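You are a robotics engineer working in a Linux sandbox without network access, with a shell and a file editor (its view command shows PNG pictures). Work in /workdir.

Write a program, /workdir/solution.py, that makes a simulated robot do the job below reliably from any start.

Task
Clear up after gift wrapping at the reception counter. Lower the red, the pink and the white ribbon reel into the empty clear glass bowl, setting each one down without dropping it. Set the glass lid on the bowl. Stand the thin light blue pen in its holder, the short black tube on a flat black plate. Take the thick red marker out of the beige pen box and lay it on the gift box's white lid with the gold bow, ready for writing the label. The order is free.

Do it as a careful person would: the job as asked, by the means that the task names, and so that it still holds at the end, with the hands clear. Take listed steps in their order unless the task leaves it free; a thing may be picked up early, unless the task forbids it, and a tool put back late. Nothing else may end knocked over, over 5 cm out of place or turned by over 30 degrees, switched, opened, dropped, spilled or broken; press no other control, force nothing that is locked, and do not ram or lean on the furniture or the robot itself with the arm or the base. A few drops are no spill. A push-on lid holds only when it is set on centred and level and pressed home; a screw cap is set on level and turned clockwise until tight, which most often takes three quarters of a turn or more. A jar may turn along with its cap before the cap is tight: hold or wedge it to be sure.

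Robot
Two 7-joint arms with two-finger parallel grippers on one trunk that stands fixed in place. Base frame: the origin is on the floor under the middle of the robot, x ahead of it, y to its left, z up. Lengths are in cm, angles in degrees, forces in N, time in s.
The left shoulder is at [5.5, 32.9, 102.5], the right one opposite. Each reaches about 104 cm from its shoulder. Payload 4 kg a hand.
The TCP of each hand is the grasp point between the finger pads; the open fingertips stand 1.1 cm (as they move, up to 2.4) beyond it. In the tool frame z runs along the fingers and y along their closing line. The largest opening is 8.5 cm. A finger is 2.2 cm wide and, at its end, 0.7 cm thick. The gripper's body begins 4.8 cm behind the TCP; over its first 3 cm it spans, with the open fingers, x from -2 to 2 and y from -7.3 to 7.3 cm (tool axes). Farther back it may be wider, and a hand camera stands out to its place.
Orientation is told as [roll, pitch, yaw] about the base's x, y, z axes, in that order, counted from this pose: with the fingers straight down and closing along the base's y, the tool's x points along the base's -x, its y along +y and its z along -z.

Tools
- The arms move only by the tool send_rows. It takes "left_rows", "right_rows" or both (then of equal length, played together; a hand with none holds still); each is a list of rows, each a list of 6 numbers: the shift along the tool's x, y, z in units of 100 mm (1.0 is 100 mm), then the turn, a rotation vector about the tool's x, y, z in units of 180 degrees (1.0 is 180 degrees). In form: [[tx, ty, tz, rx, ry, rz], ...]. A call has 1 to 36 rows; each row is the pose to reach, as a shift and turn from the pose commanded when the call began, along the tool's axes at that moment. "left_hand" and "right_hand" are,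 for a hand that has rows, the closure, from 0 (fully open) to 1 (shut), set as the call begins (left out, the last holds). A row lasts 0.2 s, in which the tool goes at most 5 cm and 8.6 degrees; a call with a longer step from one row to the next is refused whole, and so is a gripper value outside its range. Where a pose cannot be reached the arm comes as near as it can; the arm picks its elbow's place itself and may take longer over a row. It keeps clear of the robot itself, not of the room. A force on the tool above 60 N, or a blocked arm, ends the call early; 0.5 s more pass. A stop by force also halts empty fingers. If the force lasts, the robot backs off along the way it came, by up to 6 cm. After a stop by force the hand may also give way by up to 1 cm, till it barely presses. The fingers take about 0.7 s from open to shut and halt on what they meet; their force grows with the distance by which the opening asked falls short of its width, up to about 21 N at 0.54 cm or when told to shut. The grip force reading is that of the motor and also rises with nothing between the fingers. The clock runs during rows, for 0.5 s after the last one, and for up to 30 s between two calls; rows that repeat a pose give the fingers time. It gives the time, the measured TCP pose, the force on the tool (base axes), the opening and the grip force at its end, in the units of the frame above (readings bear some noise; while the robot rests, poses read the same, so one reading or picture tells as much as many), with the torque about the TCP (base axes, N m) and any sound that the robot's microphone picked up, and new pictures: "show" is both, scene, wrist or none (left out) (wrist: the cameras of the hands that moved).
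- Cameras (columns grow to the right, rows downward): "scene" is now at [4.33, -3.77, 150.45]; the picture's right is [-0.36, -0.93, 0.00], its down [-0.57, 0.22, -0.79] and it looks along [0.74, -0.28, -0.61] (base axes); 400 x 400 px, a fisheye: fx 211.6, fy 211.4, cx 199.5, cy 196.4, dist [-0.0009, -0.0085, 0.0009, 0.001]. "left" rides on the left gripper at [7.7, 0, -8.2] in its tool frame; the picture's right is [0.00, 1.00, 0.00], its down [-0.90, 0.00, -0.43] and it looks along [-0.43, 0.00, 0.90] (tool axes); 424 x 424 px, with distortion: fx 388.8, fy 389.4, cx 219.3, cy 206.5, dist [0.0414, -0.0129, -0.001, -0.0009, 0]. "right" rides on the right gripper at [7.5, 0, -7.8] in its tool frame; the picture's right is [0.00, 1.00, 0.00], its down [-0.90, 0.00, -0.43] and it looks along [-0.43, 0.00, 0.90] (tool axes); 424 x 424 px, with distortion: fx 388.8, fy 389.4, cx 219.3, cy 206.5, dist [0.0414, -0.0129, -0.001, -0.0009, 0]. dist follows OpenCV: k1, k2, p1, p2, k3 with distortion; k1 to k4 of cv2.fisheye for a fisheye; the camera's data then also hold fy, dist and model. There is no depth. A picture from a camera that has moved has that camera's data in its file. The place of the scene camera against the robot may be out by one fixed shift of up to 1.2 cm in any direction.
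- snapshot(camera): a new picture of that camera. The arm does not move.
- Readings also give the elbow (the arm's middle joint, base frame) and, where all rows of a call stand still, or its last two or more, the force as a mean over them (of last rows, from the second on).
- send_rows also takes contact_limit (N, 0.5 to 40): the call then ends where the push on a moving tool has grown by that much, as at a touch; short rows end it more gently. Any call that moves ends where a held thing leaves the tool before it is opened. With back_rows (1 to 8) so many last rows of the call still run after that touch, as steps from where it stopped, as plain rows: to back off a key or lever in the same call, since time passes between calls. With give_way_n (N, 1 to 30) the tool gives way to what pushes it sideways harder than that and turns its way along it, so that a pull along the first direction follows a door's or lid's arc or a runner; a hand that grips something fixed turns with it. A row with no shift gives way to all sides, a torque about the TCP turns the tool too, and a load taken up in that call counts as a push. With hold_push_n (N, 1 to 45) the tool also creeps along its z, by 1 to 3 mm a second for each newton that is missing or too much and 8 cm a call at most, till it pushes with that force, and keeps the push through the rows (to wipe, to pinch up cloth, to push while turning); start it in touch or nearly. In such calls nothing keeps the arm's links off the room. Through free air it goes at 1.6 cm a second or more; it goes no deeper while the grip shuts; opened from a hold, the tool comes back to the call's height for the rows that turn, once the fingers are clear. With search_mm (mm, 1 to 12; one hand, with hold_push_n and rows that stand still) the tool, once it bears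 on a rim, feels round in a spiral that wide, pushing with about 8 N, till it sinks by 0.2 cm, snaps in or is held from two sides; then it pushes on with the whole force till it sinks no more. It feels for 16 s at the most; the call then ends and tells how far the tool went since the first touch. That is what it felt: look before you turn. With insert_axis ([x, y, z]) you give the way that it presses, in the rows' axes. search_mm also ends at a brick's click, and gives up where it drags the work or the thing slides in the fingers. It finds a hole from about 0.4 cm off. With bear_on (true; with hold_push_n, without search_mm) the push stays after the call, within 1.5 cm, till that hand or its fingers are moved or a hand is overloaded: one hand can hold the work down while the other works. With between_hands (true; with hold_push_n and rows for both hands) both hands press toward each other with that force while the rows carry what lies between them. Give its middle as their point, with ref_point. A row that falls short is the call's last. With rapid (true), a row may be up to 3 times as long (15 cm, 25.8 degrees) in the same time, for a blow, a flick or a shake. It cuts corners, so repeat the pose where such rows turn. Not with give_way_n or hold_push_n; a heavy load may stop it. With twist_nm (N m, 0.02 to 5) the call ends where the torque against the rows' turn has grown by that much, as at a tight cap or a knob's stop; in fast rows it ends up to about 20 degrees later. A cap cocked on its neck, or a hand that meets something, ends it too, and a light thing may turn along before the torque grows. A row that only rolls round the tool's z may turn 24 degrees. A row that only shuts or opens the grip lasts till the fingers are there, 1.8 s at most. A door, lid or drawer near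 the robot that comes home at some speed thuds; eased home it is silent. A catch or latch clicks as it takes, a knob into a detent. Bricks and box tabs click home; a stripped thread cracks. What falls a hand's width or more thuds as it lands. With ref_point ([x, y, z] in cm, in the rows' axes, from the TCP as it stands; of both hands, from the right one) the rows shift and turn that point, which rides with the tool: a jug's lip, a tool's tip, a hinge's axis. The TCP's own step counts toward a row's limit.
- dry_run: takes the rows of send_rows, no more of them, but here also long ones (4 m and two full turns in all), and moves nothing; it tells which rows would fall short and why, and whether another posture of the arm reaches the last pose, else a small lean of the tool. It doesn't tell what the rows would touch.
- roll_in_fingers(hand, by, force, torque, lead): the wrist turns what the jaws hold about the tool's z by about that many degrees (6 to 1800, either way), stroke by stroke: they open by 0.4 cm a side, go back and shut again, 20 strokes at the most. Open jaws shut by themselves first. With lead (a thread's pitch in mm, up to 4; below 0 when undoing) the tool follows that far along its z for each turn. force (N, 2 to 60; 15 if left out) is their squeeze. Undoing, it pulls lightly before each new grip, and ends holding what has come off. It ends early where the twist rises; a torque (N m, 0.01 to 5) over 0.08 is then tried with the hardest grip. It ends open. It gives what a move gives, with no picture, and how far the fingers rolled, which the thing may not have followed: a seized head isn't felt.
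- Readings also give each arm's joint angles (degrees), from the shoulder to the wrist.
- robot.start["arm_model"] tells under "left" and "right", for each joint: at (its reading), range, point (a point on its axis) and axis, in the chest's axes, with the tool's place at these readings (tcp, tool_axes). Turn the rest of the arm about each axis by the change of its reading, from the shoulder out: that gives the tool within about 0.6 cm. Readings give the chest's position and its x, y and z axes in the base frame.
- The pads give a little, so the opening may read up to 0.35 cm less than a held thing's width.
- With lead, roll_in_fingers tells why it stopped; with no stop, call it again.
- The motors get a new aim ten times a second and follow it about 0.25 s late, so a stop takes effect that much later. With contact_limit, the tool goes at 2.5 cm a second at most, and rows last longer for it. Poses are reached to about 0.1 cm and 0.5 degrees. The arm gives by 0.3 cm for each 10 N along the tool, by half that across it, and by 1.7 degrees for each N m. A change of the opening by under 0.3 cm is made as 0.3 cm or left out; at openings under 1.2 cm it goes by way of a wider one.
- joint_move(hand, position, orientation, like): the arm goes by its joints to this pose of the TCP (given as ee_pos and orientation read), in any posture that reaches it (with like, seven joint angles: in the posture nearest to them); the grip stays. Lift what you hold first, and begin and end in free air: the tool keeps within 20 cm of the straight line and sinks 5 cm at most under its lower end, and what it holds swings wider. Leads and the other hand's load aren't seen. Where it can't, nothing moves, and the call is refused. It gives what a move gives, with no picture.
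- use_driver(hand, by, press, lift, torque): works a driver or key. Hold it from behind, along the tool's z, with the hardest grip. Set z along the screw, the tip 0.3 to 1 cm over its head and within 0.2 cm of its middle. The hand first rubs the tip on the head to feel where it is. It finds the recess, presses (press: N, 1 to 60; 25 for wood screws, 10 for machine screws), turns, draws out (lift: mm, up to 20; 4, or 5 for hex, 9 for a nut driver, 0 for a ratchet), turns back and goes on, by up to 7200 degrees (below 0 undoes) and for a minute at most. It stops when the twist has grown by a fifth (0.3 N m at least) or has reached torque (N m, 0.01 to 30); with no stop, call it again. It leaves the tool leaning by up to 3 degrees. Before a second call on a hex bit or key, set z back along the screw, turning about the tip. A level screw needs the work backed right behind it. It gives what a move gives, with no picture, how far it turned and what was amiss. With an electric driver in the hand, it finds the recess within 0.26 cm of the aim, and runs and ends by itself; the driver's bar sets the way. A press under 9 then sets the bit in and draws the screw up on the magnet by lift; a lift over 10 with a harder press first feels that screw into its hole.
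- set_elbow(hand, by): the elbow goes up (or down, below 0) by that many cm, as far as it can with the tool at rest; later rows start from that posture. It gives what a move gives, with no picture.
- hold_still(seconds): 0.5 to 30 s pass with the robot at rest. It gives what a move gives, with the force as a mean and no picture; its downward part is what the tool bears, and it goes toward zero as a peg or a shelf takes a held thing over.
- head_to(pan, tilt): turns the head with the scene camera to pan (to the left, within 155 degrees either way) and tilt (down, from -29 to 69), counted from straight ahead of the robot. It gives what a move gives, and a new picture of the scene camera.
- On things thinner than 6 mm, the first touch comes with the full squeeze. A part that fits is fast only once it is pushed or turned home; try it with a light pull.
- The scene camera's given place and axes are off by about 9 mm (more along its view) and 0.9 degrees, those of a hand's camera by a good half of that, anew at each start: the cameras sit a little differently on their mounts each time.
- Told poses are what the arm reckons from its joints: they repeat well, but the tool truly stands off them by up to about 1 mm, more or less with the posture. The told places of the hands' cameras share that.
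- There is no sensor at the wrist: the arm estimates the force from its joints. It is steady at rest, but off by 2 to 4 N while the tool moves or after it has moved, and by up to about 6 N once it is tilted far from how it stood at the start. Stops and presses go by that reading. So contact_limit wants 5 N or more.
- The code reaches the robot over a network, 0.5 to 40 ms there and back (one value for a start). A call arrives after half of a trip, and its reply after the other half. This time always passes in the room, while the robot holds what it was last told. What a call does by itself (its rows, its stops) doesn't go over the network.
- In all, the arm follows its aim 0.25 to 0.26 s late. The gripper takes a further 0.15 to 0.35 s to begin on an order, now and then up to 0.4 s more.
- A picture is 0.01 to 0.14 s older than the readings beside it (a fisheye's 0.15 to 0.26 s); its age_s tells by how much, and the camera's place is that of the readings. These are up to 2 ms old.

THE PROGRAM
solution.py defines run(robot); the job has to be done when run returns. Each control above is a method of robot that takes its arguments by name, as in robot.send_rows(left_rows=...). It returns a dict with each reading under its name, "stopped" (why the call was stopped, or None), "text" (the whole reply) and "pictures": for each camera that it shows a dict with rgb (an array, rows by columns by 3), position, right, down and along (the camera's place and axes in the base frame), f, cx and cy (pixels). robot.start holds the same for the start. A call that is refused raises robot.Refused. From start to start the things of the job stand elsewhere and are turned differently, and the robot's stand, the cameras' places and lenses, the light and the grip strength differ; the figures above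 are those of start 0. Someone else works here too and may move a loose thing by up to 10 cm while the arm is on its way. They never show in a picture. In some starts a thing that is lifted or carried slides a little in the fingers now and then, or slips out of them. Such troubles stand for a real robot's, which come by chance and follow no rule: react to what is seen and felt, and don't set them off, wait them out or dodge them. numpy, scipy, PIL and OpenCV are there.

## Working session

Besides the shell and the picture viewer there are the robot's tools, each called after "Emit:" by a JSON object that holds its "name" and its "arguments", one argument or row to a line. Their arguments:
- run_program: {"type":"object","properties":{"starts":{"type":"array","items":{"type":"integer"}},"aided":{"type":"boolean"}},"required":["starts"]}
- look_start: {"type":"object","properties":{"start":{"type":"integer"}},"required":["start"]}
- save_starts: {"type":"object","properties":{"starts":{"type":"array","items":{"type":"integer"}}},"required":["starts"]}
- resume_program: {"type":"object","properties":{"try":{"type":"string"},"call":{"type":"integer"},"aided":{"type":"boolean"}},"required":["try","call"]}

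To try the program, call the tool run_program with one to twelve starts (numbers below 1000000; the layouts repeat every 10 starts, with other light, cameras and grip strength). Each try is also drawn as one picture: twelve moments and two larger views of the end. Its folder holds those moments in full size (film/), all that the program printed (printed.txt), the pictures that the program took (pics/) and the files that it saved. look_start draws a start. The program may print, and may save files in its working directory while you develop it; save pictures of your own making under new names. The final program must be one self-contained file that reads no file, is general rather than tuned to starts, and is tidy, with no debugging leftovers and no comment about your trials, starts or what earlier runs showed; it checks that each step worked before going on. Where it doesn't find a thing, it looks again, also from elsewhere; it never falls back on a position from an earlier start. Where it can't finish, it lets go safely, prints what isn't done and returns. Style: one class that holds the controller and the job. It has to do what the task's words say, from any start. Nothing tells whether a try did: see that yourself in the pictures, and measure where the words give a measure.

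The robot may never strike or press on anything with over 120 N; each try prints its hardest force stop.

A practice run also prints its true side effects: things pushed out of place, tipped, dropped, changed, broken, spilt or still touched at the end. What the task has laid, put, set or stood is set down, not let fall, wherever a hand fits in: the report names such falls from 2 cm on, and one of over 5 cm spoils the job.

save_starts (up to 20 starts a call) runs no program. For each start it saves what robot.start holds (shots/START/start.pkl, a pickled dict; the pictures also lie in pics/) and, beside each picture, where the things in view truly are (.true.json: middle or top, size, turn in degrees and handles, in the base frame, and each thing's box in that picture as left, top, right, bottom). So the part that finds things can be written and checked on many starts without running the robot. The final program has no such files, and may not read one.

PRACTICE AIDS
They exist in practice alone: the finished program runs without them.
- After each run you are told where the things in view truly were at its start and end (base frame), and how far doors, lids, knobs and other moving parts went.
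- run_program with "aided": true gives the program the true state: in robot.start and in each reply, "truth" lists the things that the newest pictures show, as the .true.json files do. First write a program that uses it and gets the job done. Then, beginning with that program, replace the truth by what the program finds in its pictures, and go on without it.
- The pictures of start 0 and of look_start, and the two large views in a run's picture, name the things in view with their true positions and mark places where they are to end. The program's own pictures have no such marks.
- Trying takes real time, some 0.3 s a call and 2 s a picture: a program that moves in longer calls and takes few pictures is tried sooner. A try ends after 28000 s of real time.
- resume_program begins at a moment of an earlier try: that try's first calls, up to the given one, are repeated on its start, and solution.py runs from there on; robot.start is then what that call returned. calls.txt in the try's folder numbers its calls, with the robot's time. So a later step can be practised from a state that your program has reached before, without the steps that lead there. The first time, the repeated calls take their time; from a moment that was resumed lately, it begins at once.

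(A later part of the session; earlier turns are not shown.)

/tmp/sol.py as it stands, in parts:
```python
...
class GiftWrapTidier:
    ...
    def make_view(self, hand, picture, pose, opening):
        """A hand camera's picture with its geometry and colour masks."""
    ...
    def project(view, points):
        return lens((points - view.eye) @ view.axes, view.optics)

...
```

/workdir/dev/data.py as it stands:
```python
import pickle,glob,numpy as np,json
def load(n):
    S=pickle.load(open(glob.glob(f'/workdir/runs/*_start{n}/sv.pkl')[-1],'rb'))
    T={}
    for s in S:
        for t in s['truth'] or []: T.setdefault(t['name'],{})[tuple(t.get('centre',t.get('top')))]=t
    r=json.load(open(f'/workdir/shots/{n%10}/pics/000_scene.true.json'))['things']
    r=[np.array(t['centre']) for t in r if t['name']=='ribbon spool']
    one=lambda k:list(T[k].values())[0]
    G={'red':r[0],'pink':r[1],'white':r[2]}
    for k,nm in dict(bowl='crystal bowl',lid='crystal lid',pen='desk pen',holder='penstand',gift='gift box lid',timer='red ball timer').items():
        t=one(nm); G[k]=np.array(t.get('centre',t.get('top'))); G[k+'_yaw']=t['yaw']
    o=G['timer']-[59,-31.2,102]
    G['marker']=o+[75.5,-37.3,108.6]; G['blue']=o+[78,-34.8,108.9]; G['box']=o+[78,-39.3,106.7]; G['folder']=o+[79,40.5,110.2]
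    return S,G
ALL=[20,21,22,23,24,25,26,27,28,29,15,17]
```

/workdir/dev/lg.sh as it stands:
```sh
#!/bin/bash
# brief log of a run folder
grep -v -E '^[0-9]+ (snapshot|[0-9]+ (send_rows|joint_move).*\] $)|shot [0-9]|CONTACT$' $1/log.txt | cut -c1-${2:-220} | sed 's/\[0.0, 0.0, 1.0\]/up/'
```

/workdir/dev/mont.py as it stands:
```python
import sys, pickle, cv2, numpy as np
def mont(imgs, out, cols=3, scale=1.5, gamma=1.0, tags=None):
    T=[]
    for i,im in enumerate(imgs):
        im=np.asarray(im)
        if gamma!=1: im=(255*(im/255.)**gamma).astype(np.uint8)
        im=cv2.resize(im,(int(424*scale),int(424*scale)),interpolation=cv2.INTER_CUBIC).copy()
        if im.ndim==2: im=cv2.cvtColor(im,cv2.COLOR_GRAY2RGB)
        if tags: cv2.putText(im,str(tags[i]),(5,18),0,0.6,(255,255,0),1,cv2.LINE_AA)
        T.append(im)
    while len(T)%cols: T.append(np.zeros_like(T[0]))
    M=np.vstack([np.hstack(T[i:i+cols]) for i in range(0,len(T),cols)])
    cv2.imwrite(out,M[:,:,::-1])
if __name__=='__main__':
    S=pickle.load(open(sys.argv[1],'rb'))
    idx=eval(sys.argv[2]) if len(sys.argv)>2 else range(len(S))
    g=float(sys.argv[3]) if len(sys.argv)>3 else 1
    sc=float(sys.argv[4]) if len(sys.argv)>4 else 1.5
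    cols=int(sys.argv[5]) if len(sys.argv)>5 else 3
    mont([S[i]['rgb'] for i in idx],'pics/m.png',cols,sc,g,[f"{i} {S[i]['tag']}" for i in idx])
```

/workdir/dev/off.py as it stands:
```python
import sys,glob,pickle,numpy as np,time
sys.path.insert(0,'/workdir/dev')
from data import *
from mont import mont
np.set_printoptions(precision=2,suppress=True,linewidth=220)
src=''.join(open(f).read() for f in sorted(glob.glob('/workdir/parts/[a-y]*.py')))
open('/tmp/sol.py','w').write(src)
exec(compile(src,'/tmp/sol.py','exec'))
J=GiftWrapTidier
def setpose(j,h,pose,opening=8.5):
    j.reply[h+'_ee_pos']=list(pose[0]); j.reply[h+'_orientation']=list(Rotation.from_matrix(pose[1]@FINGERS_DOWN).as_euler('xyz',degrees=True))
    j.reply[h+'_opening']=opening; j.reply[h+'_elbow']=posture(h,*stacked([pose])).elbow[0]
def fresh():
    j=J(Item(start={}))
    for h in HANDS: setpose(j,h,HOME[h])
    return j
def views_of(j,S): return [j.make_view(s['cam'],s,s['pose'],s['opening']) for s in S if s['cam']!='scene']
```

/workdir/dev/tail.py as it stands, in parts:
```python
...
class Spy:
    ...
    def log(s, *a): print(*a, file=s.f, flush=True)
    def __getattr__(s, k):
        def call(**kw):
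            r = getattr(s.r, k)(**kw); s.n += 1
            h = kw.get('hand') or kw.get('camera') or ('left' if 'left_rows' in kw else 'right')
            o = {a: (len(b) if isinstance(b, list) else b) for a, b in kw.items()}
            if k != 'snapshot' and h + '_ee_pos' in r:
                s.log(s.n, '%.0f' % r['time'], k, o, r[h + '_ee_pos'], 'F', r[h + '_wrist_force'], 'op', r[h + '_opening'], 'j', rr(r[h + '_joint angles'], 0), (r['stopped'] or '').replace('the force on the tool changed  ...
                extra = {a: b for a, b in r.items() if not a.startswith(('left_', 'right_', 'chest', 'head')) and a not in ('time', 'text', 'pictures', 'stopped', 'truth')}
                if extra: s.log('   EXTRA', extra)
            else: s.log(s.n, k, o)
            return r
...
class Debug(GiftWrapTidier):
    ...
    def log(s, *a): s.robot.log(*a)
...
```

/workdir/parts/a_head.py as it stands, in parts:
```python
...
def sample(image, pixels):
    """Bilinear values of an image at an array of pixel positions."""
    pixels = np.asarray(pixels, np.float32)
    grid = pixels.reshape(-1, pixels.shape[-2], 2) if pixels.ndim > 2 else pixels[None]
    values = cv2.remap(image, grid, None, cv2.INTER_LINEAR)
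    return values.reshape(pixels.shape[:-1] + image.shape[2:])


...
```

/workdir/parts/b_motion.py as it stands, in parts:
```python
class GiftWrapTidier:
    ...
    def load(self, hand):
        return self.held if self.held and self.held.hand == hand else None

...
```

```bash
cd /workdir; dev/lg.sh runs/007_start20 | tail -n +14 | grep -v '^  File\|^    ' ; tail -n 22 runs/007_start20/log.txt | grep send_rows | cut -c1-200; echo; dev/lg.sh runs/007_start28 | tail -n +11| grep -v '^  File\|^    '
```

```text
   EXTRA {"left joints allow a turn about the tool's z of": [260.0, -100.0]}
   EXTRA {"left joints allow a turn about the tool's z of": [250.0, -150.0]}
   EXTRA {"left joints allow a turn about the tool's z of": [110.0, -250.0]}
   EXTRA {"left joints allow a turn about the tool's z of": [220.0, -180.0]}
   find timer 13 ([59.05, -31.11, 104.02], up) [0.0]
   find gift box 13 ([63.51, -46.22, 105.43], up) [1.01]
   find marker 13 ([75.45, -37.18, 108.48], up) [6.0, 20.0]
   find blue marker 13 ([77.85, -34.71, 109.01], up) [7.0, 18.04]
   find pen box 13 ([77.96, -39.16, 113.63], up) [0.47]
   find holder 13 ([73.24, -26.09, 104.93], up) [1.47, 0.94]
   find pen 13 ([57.95, -4.85, 100.63], [-0.0, 1.0, -0.0]) [24.0, 86.0]
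   find red reel 13 ([54.5, -12.96, 101.43], up) [0.97]
   find pink reel 13 ([56.03, -21.96, 101.43], up) [1.17]
   find white reel 13 ([70.82, 23.71, 101.43], up) [1.08]
   find bowl 13 ([66.61, -11.77, 100.13], up) [0.4]
   find lid 13 ([72.73, 9.0, 100.13], up) [0.24, 0.33]
   find folder 13 ([78.53, 40.3, 111.13], up) [0.7]
PLAN red reel right final (az0 t15 s0) -> (az-30 t15 s-0) [67.2, -12.8, 101.9] e 1.23 1.04 5s
   EXTRA {"right joints allow a turn about the tool's z of": [190.0, -220.0]}
   EXTRA {"right joints allow a turn about the tool's z of": [150.0, -240.0]}
   find red reel 1 ([54.52, -12.99, 101.43], up) [0.97]
   EXTRA {"right joints allow a turn about the tool's z of": [150.0, -250.0]}
   EXTRA {"right joints allow a turn about the tool's z of": [200.0, -250.0]}
   EXTRA {"right joints allow a turn about the tool's z of": [200.0, -250.0]}
   grip 3.44
   EXTRA {"right joints allow a turn about the tool's z of": [200.0, -240.0]}
   EXTRA {"right joints allow a turn about the tool's z of": [120.0, -230.0]}
   EXTRA {"right joints allow a turn about the tool's z of": [130.0, -240.0]}
   find bowl 1 None [0.09]
   EXTRA {"left joints allow a turn about the tool's z of": [220.0, -180.0]}
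   EXTRA {"left joints allow a turn about the tool's z of": [140.0, -200.0]}
   EXTRA {"left joints allow a turn about the tool's z of": [170.0, -170.0]}
   EXTRA {"left joints allow a turn about the tool's z of": [310.0, -40.0]}
   find bowl 2 ([66.96, -11.66, 100.13], up) [0.22]
   EXTRA {"left joints allow a turn about the tool's z of": [220.0, -170.0]}
   EXTRA {"right joints allow a turn about the tool's z of": [130.0, -240.0]}
   find bowl 1 ([66.92, -11.31, 100.13], up) [0.13]
   EXTRA {"right joints allow a turn about the tool's z of": [130.0, -240.0]}
   EXTRA {"right joints allow a turn about the tool's z of": [130.0, -250.0], 'stopped in row 16 (right hand)': "the force on the tool changed by as much as was asked; the commanded pose now lies on the row's line, as fa
   touch -0.03617273925758013
   EXTRA {"right joints allow a turn about the tool's z of": [130.0, -250.0]}
   EXTRA {"right joints allow a turn about the tool's z of": [130.0, -240.0]}
   find red reel 1 ([67.44, -12.62, 101.93], up) [0.94]
PLAN pink reel right final (az-15 t30 s0) -> (az0 t30 s0) [71.9, -11.3, 101.9] e 1.22 0.95 2s
   EXTRA {"right joints allow a turn about the tool's z of": [130.0, -240.0]}
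   EXTRA {"right joints allow a turn about the tool's z of": [120.0, -230.0]}
   find pink reel 1 ([56.0, -22.0, 101.43], up) [1.0]
   EXTRA {"right joints allow a turn about the tool's z of": [120.0, -240.0]}
   EXTRA {"right joints allow a turn about the tool's z of": [130.0, -260.0]}
   EXTRA {"right joints allow a turn about the tool's z of": [130.0, -260.0]}
   grip 3.44
   EXTRA {"right joints allow a turn about the tool's z of": [130.0, -260.0]}
   EXTRA {"right joints allow a turn about the tool's z of": [110.0, -240.0]}
   EXTRA {"right joints allow a turn about the tool's z of": [180.0, -230.0]}
   EXTRA {"right joints allow a turn about the tool's z of": [180.0, -230.0]}
   find bowl 1 ([66.92, -11.76, 100.13], up) [0.18]
   EXTRA {"right joints allow a turn about the tool's z of": [180.0, -230.0]}
   EXTRA {"right joints allow a turn about the tool's z of": [190.0, -230.0], 'stopped in row 16 (right hand)': "the force on the tool changed by as much as was asked; the commanded pose now lies on the row's line, as fa
   touch 0.05313524775796452
   EXTRA {"right joints allow a turn about the tool's z of": [190.0, -230.0]}
   EXTRA {"right joints allow a turn about the tool's z of": [180.0, -230.0]}
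   find pink reel 1 ([72.02, -11.27, 101.93], up) [1.0]
PLAN white reel right final (az45 t40 s0) -> (az90 t40 s0) [66.9, -6.8, 101.9] e 0.32 0.33 1s
   EXTRA {"right joints allow a turn about the tool's z of": [180.0, -230.0]}
   EXTRA {"right joints allow a turn about the tool's z of": [190.0, -190.0]}
   EXTRA {"right joints allow a turn about the tool's z of": [190.0, -190.0]}
   find white reel 1 ([70.9, 23.85, 101.43], up) [0.83]
   EXTRA {"right joints allow a turn about the tool's z of": [190.0, -190.0]}
   EXTRA {"right joints allow a turn about the tool's z of": [190.0, -190.0]}
   EXTRA {"right joints allow a turn about the tool's z of": [190.0, -190.0]}
   grip 3.53
   EXTRA {"right joints allow a turn about the tool's z of": [180.0, -180.0]}
   EXTRA {"right joints allow a turn about the tool's z of": [200.0, -200.0]}
   EXTRA {"right joints allow a turn about the tool's z of": [260.0, -120.0]}
   EXTRA {"right joints allow a turn about the tool's z of": [260.0, -120.0]}
   find bowl 1 None [0.1]
   EXTRA {"left joints allow a turn about the tool's z of": [220.0, -170.0]}
   EXTRA {"left joints allow a turn about the tool's z of": [200.0, -160.0]}
   EXTRA {"left joints allow a turn about the tool's z of": [210.0, -160.0]}
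   EXTRA {"left joints allow a turn about the tool's z of": [300.0, 0.0]}
   EXTRA {"left joints allow a turn about the tool's z of": [210.0, -30.0]}
   find bowl 2 ([66.98, -11.34, 100.13], up) [0.25]
   EXTRA {"left joints allow a turn about the tool's z of": [220.0, -160.0]}
   EXTRA {"right joints allow a turn about the tool's z of": [260.0, -120.0]}
   find bowl 1 None [0.06]
   EXTRA {"left joints allow a turn about the tool's z of": [220.0, -160.0]}
   EXTRA {"left joints allow a turn about the tool's z of": [280.0, -140.0]}
   EXTRA {"left joints allow a turn about the tool's z of": [270.0, -130.0]}
   EXTRA {"left joints allow a turn about the tool's z of": [300.0, -50.0]}
   EXTRA {"left joints allow a turn about the tool's z of": [120.0, -30.0]}
   find bowl 2 ([66.91, -11.73, 100.13], up) [0.27]
   EXTRA {"left joints allow a turn about the tool's z of": [220.0, -160.0]}
   EXTRA {"right joints allow a turn about the tool's z of": [260.0, -120.0]}
   find bowl 1 None [0.07]
   EXTRA {"left joints allow a turn about the tool's z of": [220.0, -160.0]}
   EXTRA {"left joints allow a turn about the tool's z of": [280.0, -140.0]}
   EXTRA {"left joints allow a turn about the tool's z of": [280.0, -130.0]}
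   EXTRA {'left hand out of reach, approached as far as the arm can': 'row 13 (row 13: joint 1 at its end (1 is at the shoulder); short by 0.5 cm and 2.0 degrees)', "left joints allow a turn about the tool's z of": [290.
Traceback (most recent call last):
RuntimeError: the left arm fell short of its way

END real 433s sim 244s calls 109 shots 31

   EXTRA {"left joints allow a turn about the tool's z of": [190.0, -160.0]}
   EXTRA {"left joints allow a turn about the tool's z of": [110.0, -240.0]}
   EXTRA {"left joints allow a turn about the tool's z of": [190.0, -170.0]}
   EXTRA {"left joints allow a turn about the tool's z of": [260.0, -100.0]}
   EXTRA {"left joints allow a turn about the tool's z of": [250.0, -150.0]}
   EXTRA {"left joints allow a turn about the tool's z of": [110.0, -250.0]}
   EXTRA {"left joints allow a turn about the tool's z of": [220.0, -180.0]}
   find timer 13 ([63.93, -31.11, 104.01], up) [0.0]
   find gift box 13 ([68.32, -46.19, 105.34], up) [1.03]
   find marker 13 ([80.29, -37.27, 108.29], up) [5.0, 17.61]
   find blue marker 13 ([82.79, -34.8, 108.76], up) [9.0, 25.39]
   find pen box 13 ([82.95, -39.24, 113.54], up) [0.34]
   find holder 13 ([81.29, -26.19, 104.84], up) [1.4, 0.93]
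   find pen 13 ([62.86, -4.99, 100.54], [-0.0, 1.0, -0.0]) [24.0, 90.5]
   find red reel 13 ([59.42, -13.07, 101.34], up) [1.19]
   find pink reel 13 ([60.9, -22.0, 101.34], up) [1.11]
   find white reel 13 ([71.44, 24.57, 101.34], up) [1.03]
   find bowl 13 ([71.83, -11.6, 100.17], up) [0.4]
   find lid 13 ([77.61, 8.81, 100.17], up) [0.23, 0.33]
   find folder 13 ([83.29, 40.17, 111.17], up) [0.7]
PLAN red reel right final (az0 t25 s0) -> (az-15 t25 s0) [75.4, -12.9, 102.0] e 1.23 0.59 3s
   EXTRA {"right joints allow a turn about the tool's z of": [190.0, -220.0]}
   EXTRA {"right joints allow a turn about the tool's z of": [150.0, -240.0]}
   find red reel 1 ([59.45, -13.04, 101.47], up) [1.0]
   EXTRA {"right joints allow a turn about the tool's z of": [150.0, -240.0]}
   EXTRA {"right joints allow a turn about the tool's z of": [200.0, -240.0]}
   EXTRA {"right joints allow a turn about the tool's z of": [200.0, -240.0]}
   grip 3.47
   EXTRA {"right joints allow a turn about the tool's z of": [200.0, -240.0]}
   EXTRA {"right joints allow a turn about the tool's z of": [140.0, -240.0]}
   EXTRA {"right joints allow a turn about the tool's z of": [140.0, -230.0]}
   EXTRA {"right joints allow a turn about the tool's z of": [140.0, -220.0]}
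   find bowl 1 ([71.85, -11.66, 100.17], up) [0.12]
   EXTRA {"right joints allow a turn about the tool's z of": [140.0, -230.0]}
   EXTRA {"right joints allow a turn about the tool's z of": [150.0, -230.0], 'stopped in row 17 (right hand)': "the force on the tool changed by as much as was asked; the commanded pose now lies on the row's line, as fa
   touch 0.009607729181738023
   EXTRA {"right joints allow a turn about the tool's z of": [150.0, -230.0]}
   EXTRA {"right joints allow a turn about the tool's z of": [140.0, -230.0]}
   find red reel 1 ([75.45, -12.94, 101.97], up) [1.0]
PLAN pink reel right final (az-15 t35 s-0) -> (az60 t35 s0) [74.8, -7.6, 102.0] e 1.21 0.57 2s
   EXTRA {"right joints allow a turn about the tool's z of": [140.0, -230.0]}
   EXTRA {"right joints allow a turn about the tool's z of": [140.0, -230.0]}
   EXTRA {"right joints allow a turn about the tool's z of": [120.0, -240.0]}
   find pink reel 1 ([60.88, -22.04, 101.47], up) [1.0]
   EXTRA {"right joints allow a turn about the tool's z of": [120.0, -250.0]}
   EXTRA {"right joints allow a turn about the tool's z of": [200.0, -260.0]}
   EXTRA {"right joints allow a turn about the tool's z of": [200.0, -260.0]}
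   grip 3.47
   EXTRA {"right joints allow a turn about the tool's z of": [200.0, -250.0]}
   EXTRA {"right joints allow a turn about the tool's z of": [130.0, -240.0]}
   EXTRA {"right joints allow a turn about the tool's z of": [270.0, -160.0]}
   EXTRA {"right joints allow a turn about the tool's z of": [240.0, -140.0]}
   find bowl 1 None [0.1]
   EXTRA {"left joints allow a turn about the tool's z of": [220.0, -180.0]}
   EXTRA {"left joints allow a turn about the tool's z of": [270.0, -160.0]}
   EXTRA {"left joints allow a turn about the tool's z of": [300.0, -50.0]}
   find bowl 2 ([71.75, -11.71, 100.17], up) [0.24]
   EXTRA {"left joints allow a turn about the tool's z of": [220.0, -180.0]}
   EXTRA {"right joints allow a turn about the tool's z of": [240.0, -140.0]}
   find bowl 1 None [0.1]
   EXTRA {"left joints allow a turn about the tool's z of": [220.0, -180.0]}
   EXTRA {"left joints allow a turn about the tool's z of": [270.0, -160.0]}
   EXTRA {"left joints allow a turn about the tool's z of": [300.0, -50.0]}
   find bowl 2 ([71.78, -11.71, 100.17], up) [0.23]
   EXTRA {"left joints allow a turn about the tool's z of": [220.0, -180.0]}
   EXTRA {"right joints allow a turn about the tool's z of": [240.0, -140.0]}
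   find bowl 1 None [0.11]
   EXTRA {"left joints allow a turn about the tool's z of": [220.0, -180.0]}
   EXTRA {"left joints allow a turn about the tool's z of": [210.0, -160.0]}
   EXTRA {"left joints allow a turn about the tool's z of": [290.0, -50.0]}
   find bowl 2 ([71.8, -11.72, 100.17], up) [0.24]
   EXTRA {"left joints allow a turn about the tool's z of": [220.0, -180.0]}
   EXTRA {"right joints allow a turn about the tool's z of": [240.0, -140.0]}
   find bowl 1 None [0.11]
   EXTRA {"left joints allow a turn about the tool's z of": [220.0, -180.0]}
   EXTRA {"left joints allow a turn about the tool's z of": [270.0, -160.0]}
   EXTRA {"left joints allow a turn about the tool's z of": [300.0, -50.0]}
   find bowl 2 ([71.81, -11.7, 100.17], up) [0.24]
   EXTRA {"left joints allow a turn about the tool's z of": [220.0, -180.0]}
Traceback (most recent call last):
RuntimeError: the bowl does not stay in its place

END real 380s sim 216s calls 90 shots 29
```

```bash
cd /workdir; sed -i "s/            if extra: s.log('   EXTRA', extra)/            extra = [(a, b) for a, b in extra.items() if 'allow a turn' not in a and 'stopped in' not in a]\n                if extra: s.log('   EXTRA', extra)/" dev/tail.py; sed -i 's/|shot \[0-9\]/|allow a turn|shot [0-9]/' dev/lg.sh
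cat > dev/gaps.py <<'EOF'
import sys,re
for l in open(sys.argv[1]+'/log.txt'):
    m=re.match(r"(\d+) \d+ send_rows \{'(left|right)_rows': (\d+).*?\} (\[.*?\]) F.* j (\[.*?\])",l)
    if m and m[2]==sys.argv[2] and int(m[1])>=int(sys.argv[3]): print(m[1],[round(x) for x in eval(m[4])],[int(x) for x in eval(m[5])])
EOF
python3 dev/gaps.py runs/007_start20 left 0; python3 dev/mont.py runs/007_start20/sv.pkl '[14,17,20,23,15,16]' 0.7 1.0 3
```

```text
17 [42, 42, 132] [14, -14, 20, 77, 6, 81, -2]
18 [57, 32, 143] [18, 6, 10, 46, 13, 83, -15]
20 [59, 23, 136] [22, 5, 6, 60, 12, 73, -16]
22 [56, 17, 130] [1, 6, 8, 76, -48, 73, 66]
24 [55, 6, 134] [42, 9, 12, 57, 6, 73, -11]
26 [54, 11, 129] [42, 15, 25, 51, -7, 88, -75]
28 [53, 1, 129] [70, 23, 23, 54, 38, 86, -66]
30 [46, -3, 129] [42, 16, -5, 50, 7, 87, 65]
32 [42, 42, 132] [17, -14, 21, 77, 8, 82, -4]
43 [42, 42, 132] [17, -14, 21, 77, 8, 82, -4]
44 [58, 5, 116] [36, 8, 26, 113, -94, 32, 32]
46 [42, 7, 132] [46, -4, 10, 69, 1, 80, -1]
47 [48, -7, 115] [51, 19, -22, 118, 112, 65, -135]
49 [42, 42, 132] [61, -23, 38, 78, 32, 88, -24]
85 [42, 42, 132] [61, -23, 38, 78, 32, 88, -24]
86 [61, 3, 120] [59, 15, 53, 87, -52, 49, -19]
88 [60, 3, 122] [61, 15, 56, 82, -51, 53, -22]
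89 [46, -6, 123] [134, 42, 104, 114, 25, 3, -66]
90 [48, -7, 115] [100, 20, 40, 120, 112, 45, -145]
92 [42, 42, 132] [90, -34, 37, 77, 53, 103, -40]
95 [42, 42, 132] [90, -34, 37, 77, 53, 103, -40]
96 [61, 3, 120] [144, -33, 91, 87, 41, 43, -86]
98 [61, 3, 122] [145, -33, 88, 83, 42, 48, -85]
99 [46, -6, 123] [119, 10, 57, 115, 98, 44, -123]
100 [48, -6, 115] [109, 22, 54, 120, 112, 39, -148]
102 [42, 42, 132] [89, -33, 37, 77, 52, 102, -40]
105 [42, 42, 132] [89, -33, 37, 78, 52, 102, -40]
106 [60, 3, 120] [145, -33, 92, 86, 40, 43, -85]
108 [60, 3, 122] [145, -32, 90, 82, 39, 47, -83]
109 [50, -6, 123] [175, -26, 91, 112, 108, 73, -115]
```

View /workdir/pics/m.png

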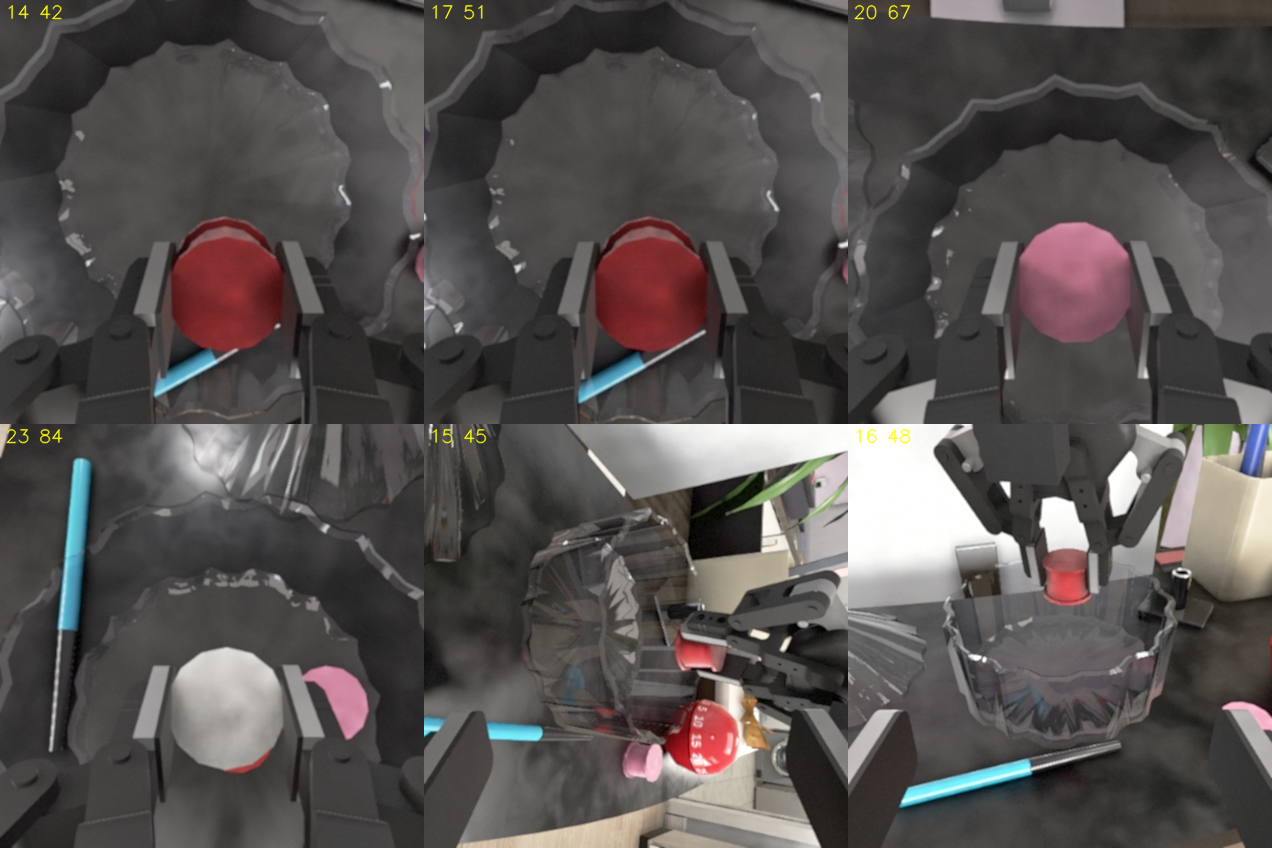

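```bash
cd /workdir/dev; cat >> off.py <<'EOF'
def run_views(run,idx=None):
    S=pickle.load(open(glob.glob(f'/workdir/runs/{run}/sv.pkl')[0],'rb')); j=fresh(); j.calibrated=True
    last=S[-1]; j.mount=last['mount']; j.counter=last['counter']; j.things=dict(S[min(13,len(S)-1)]['things'])
    return j,S,{i:j.make_view(S[i]['cam'],S[i],S[i]['pose'],S[i]['opening']) for i in (range(len(S)) if idx is None else idx)}
EOF
cat > t3.py <<'EOF'
from off import *
j,S,V=run_views('007_start20'); j2,S2,V2=run_views('007_start28')
rows=[]
for jj,v,c in ((j,V[14],(67,-11.6)),(j,V[20],(67,-11.6)),(j,V[23],(67,-11.6)),(j2,V2[14],(72,-11.6)),(j2,V2[17],(72,-11.6)),(j,V[2],(67,-11.6))):
    a=np.radians(np.arange(-120,120,0.2)); r=np.arange(9.6,7.2,-0.02)
    P=np.stack([c[0]+np.outer(r,np.cos(a)),c[1]+np.outer(r,np.sin(a)),np.full((len(r),len(a)),107.5)],-1)
    im=sample(v.rgb,jj.project(v,P)); im=np.uint8(np.clip(255*(im/160)**.8,0,255))
    for rr in (9,8.5,8): im[int(round((9.6-rr)/.02)),::8]=(255,255,0)
    rows.append(im)
cv2.imwrite('../pics/m.png',np.vstack(rows)[:,:,::-1])
EOF
python3 t3.py
```

```text
(no output)
```

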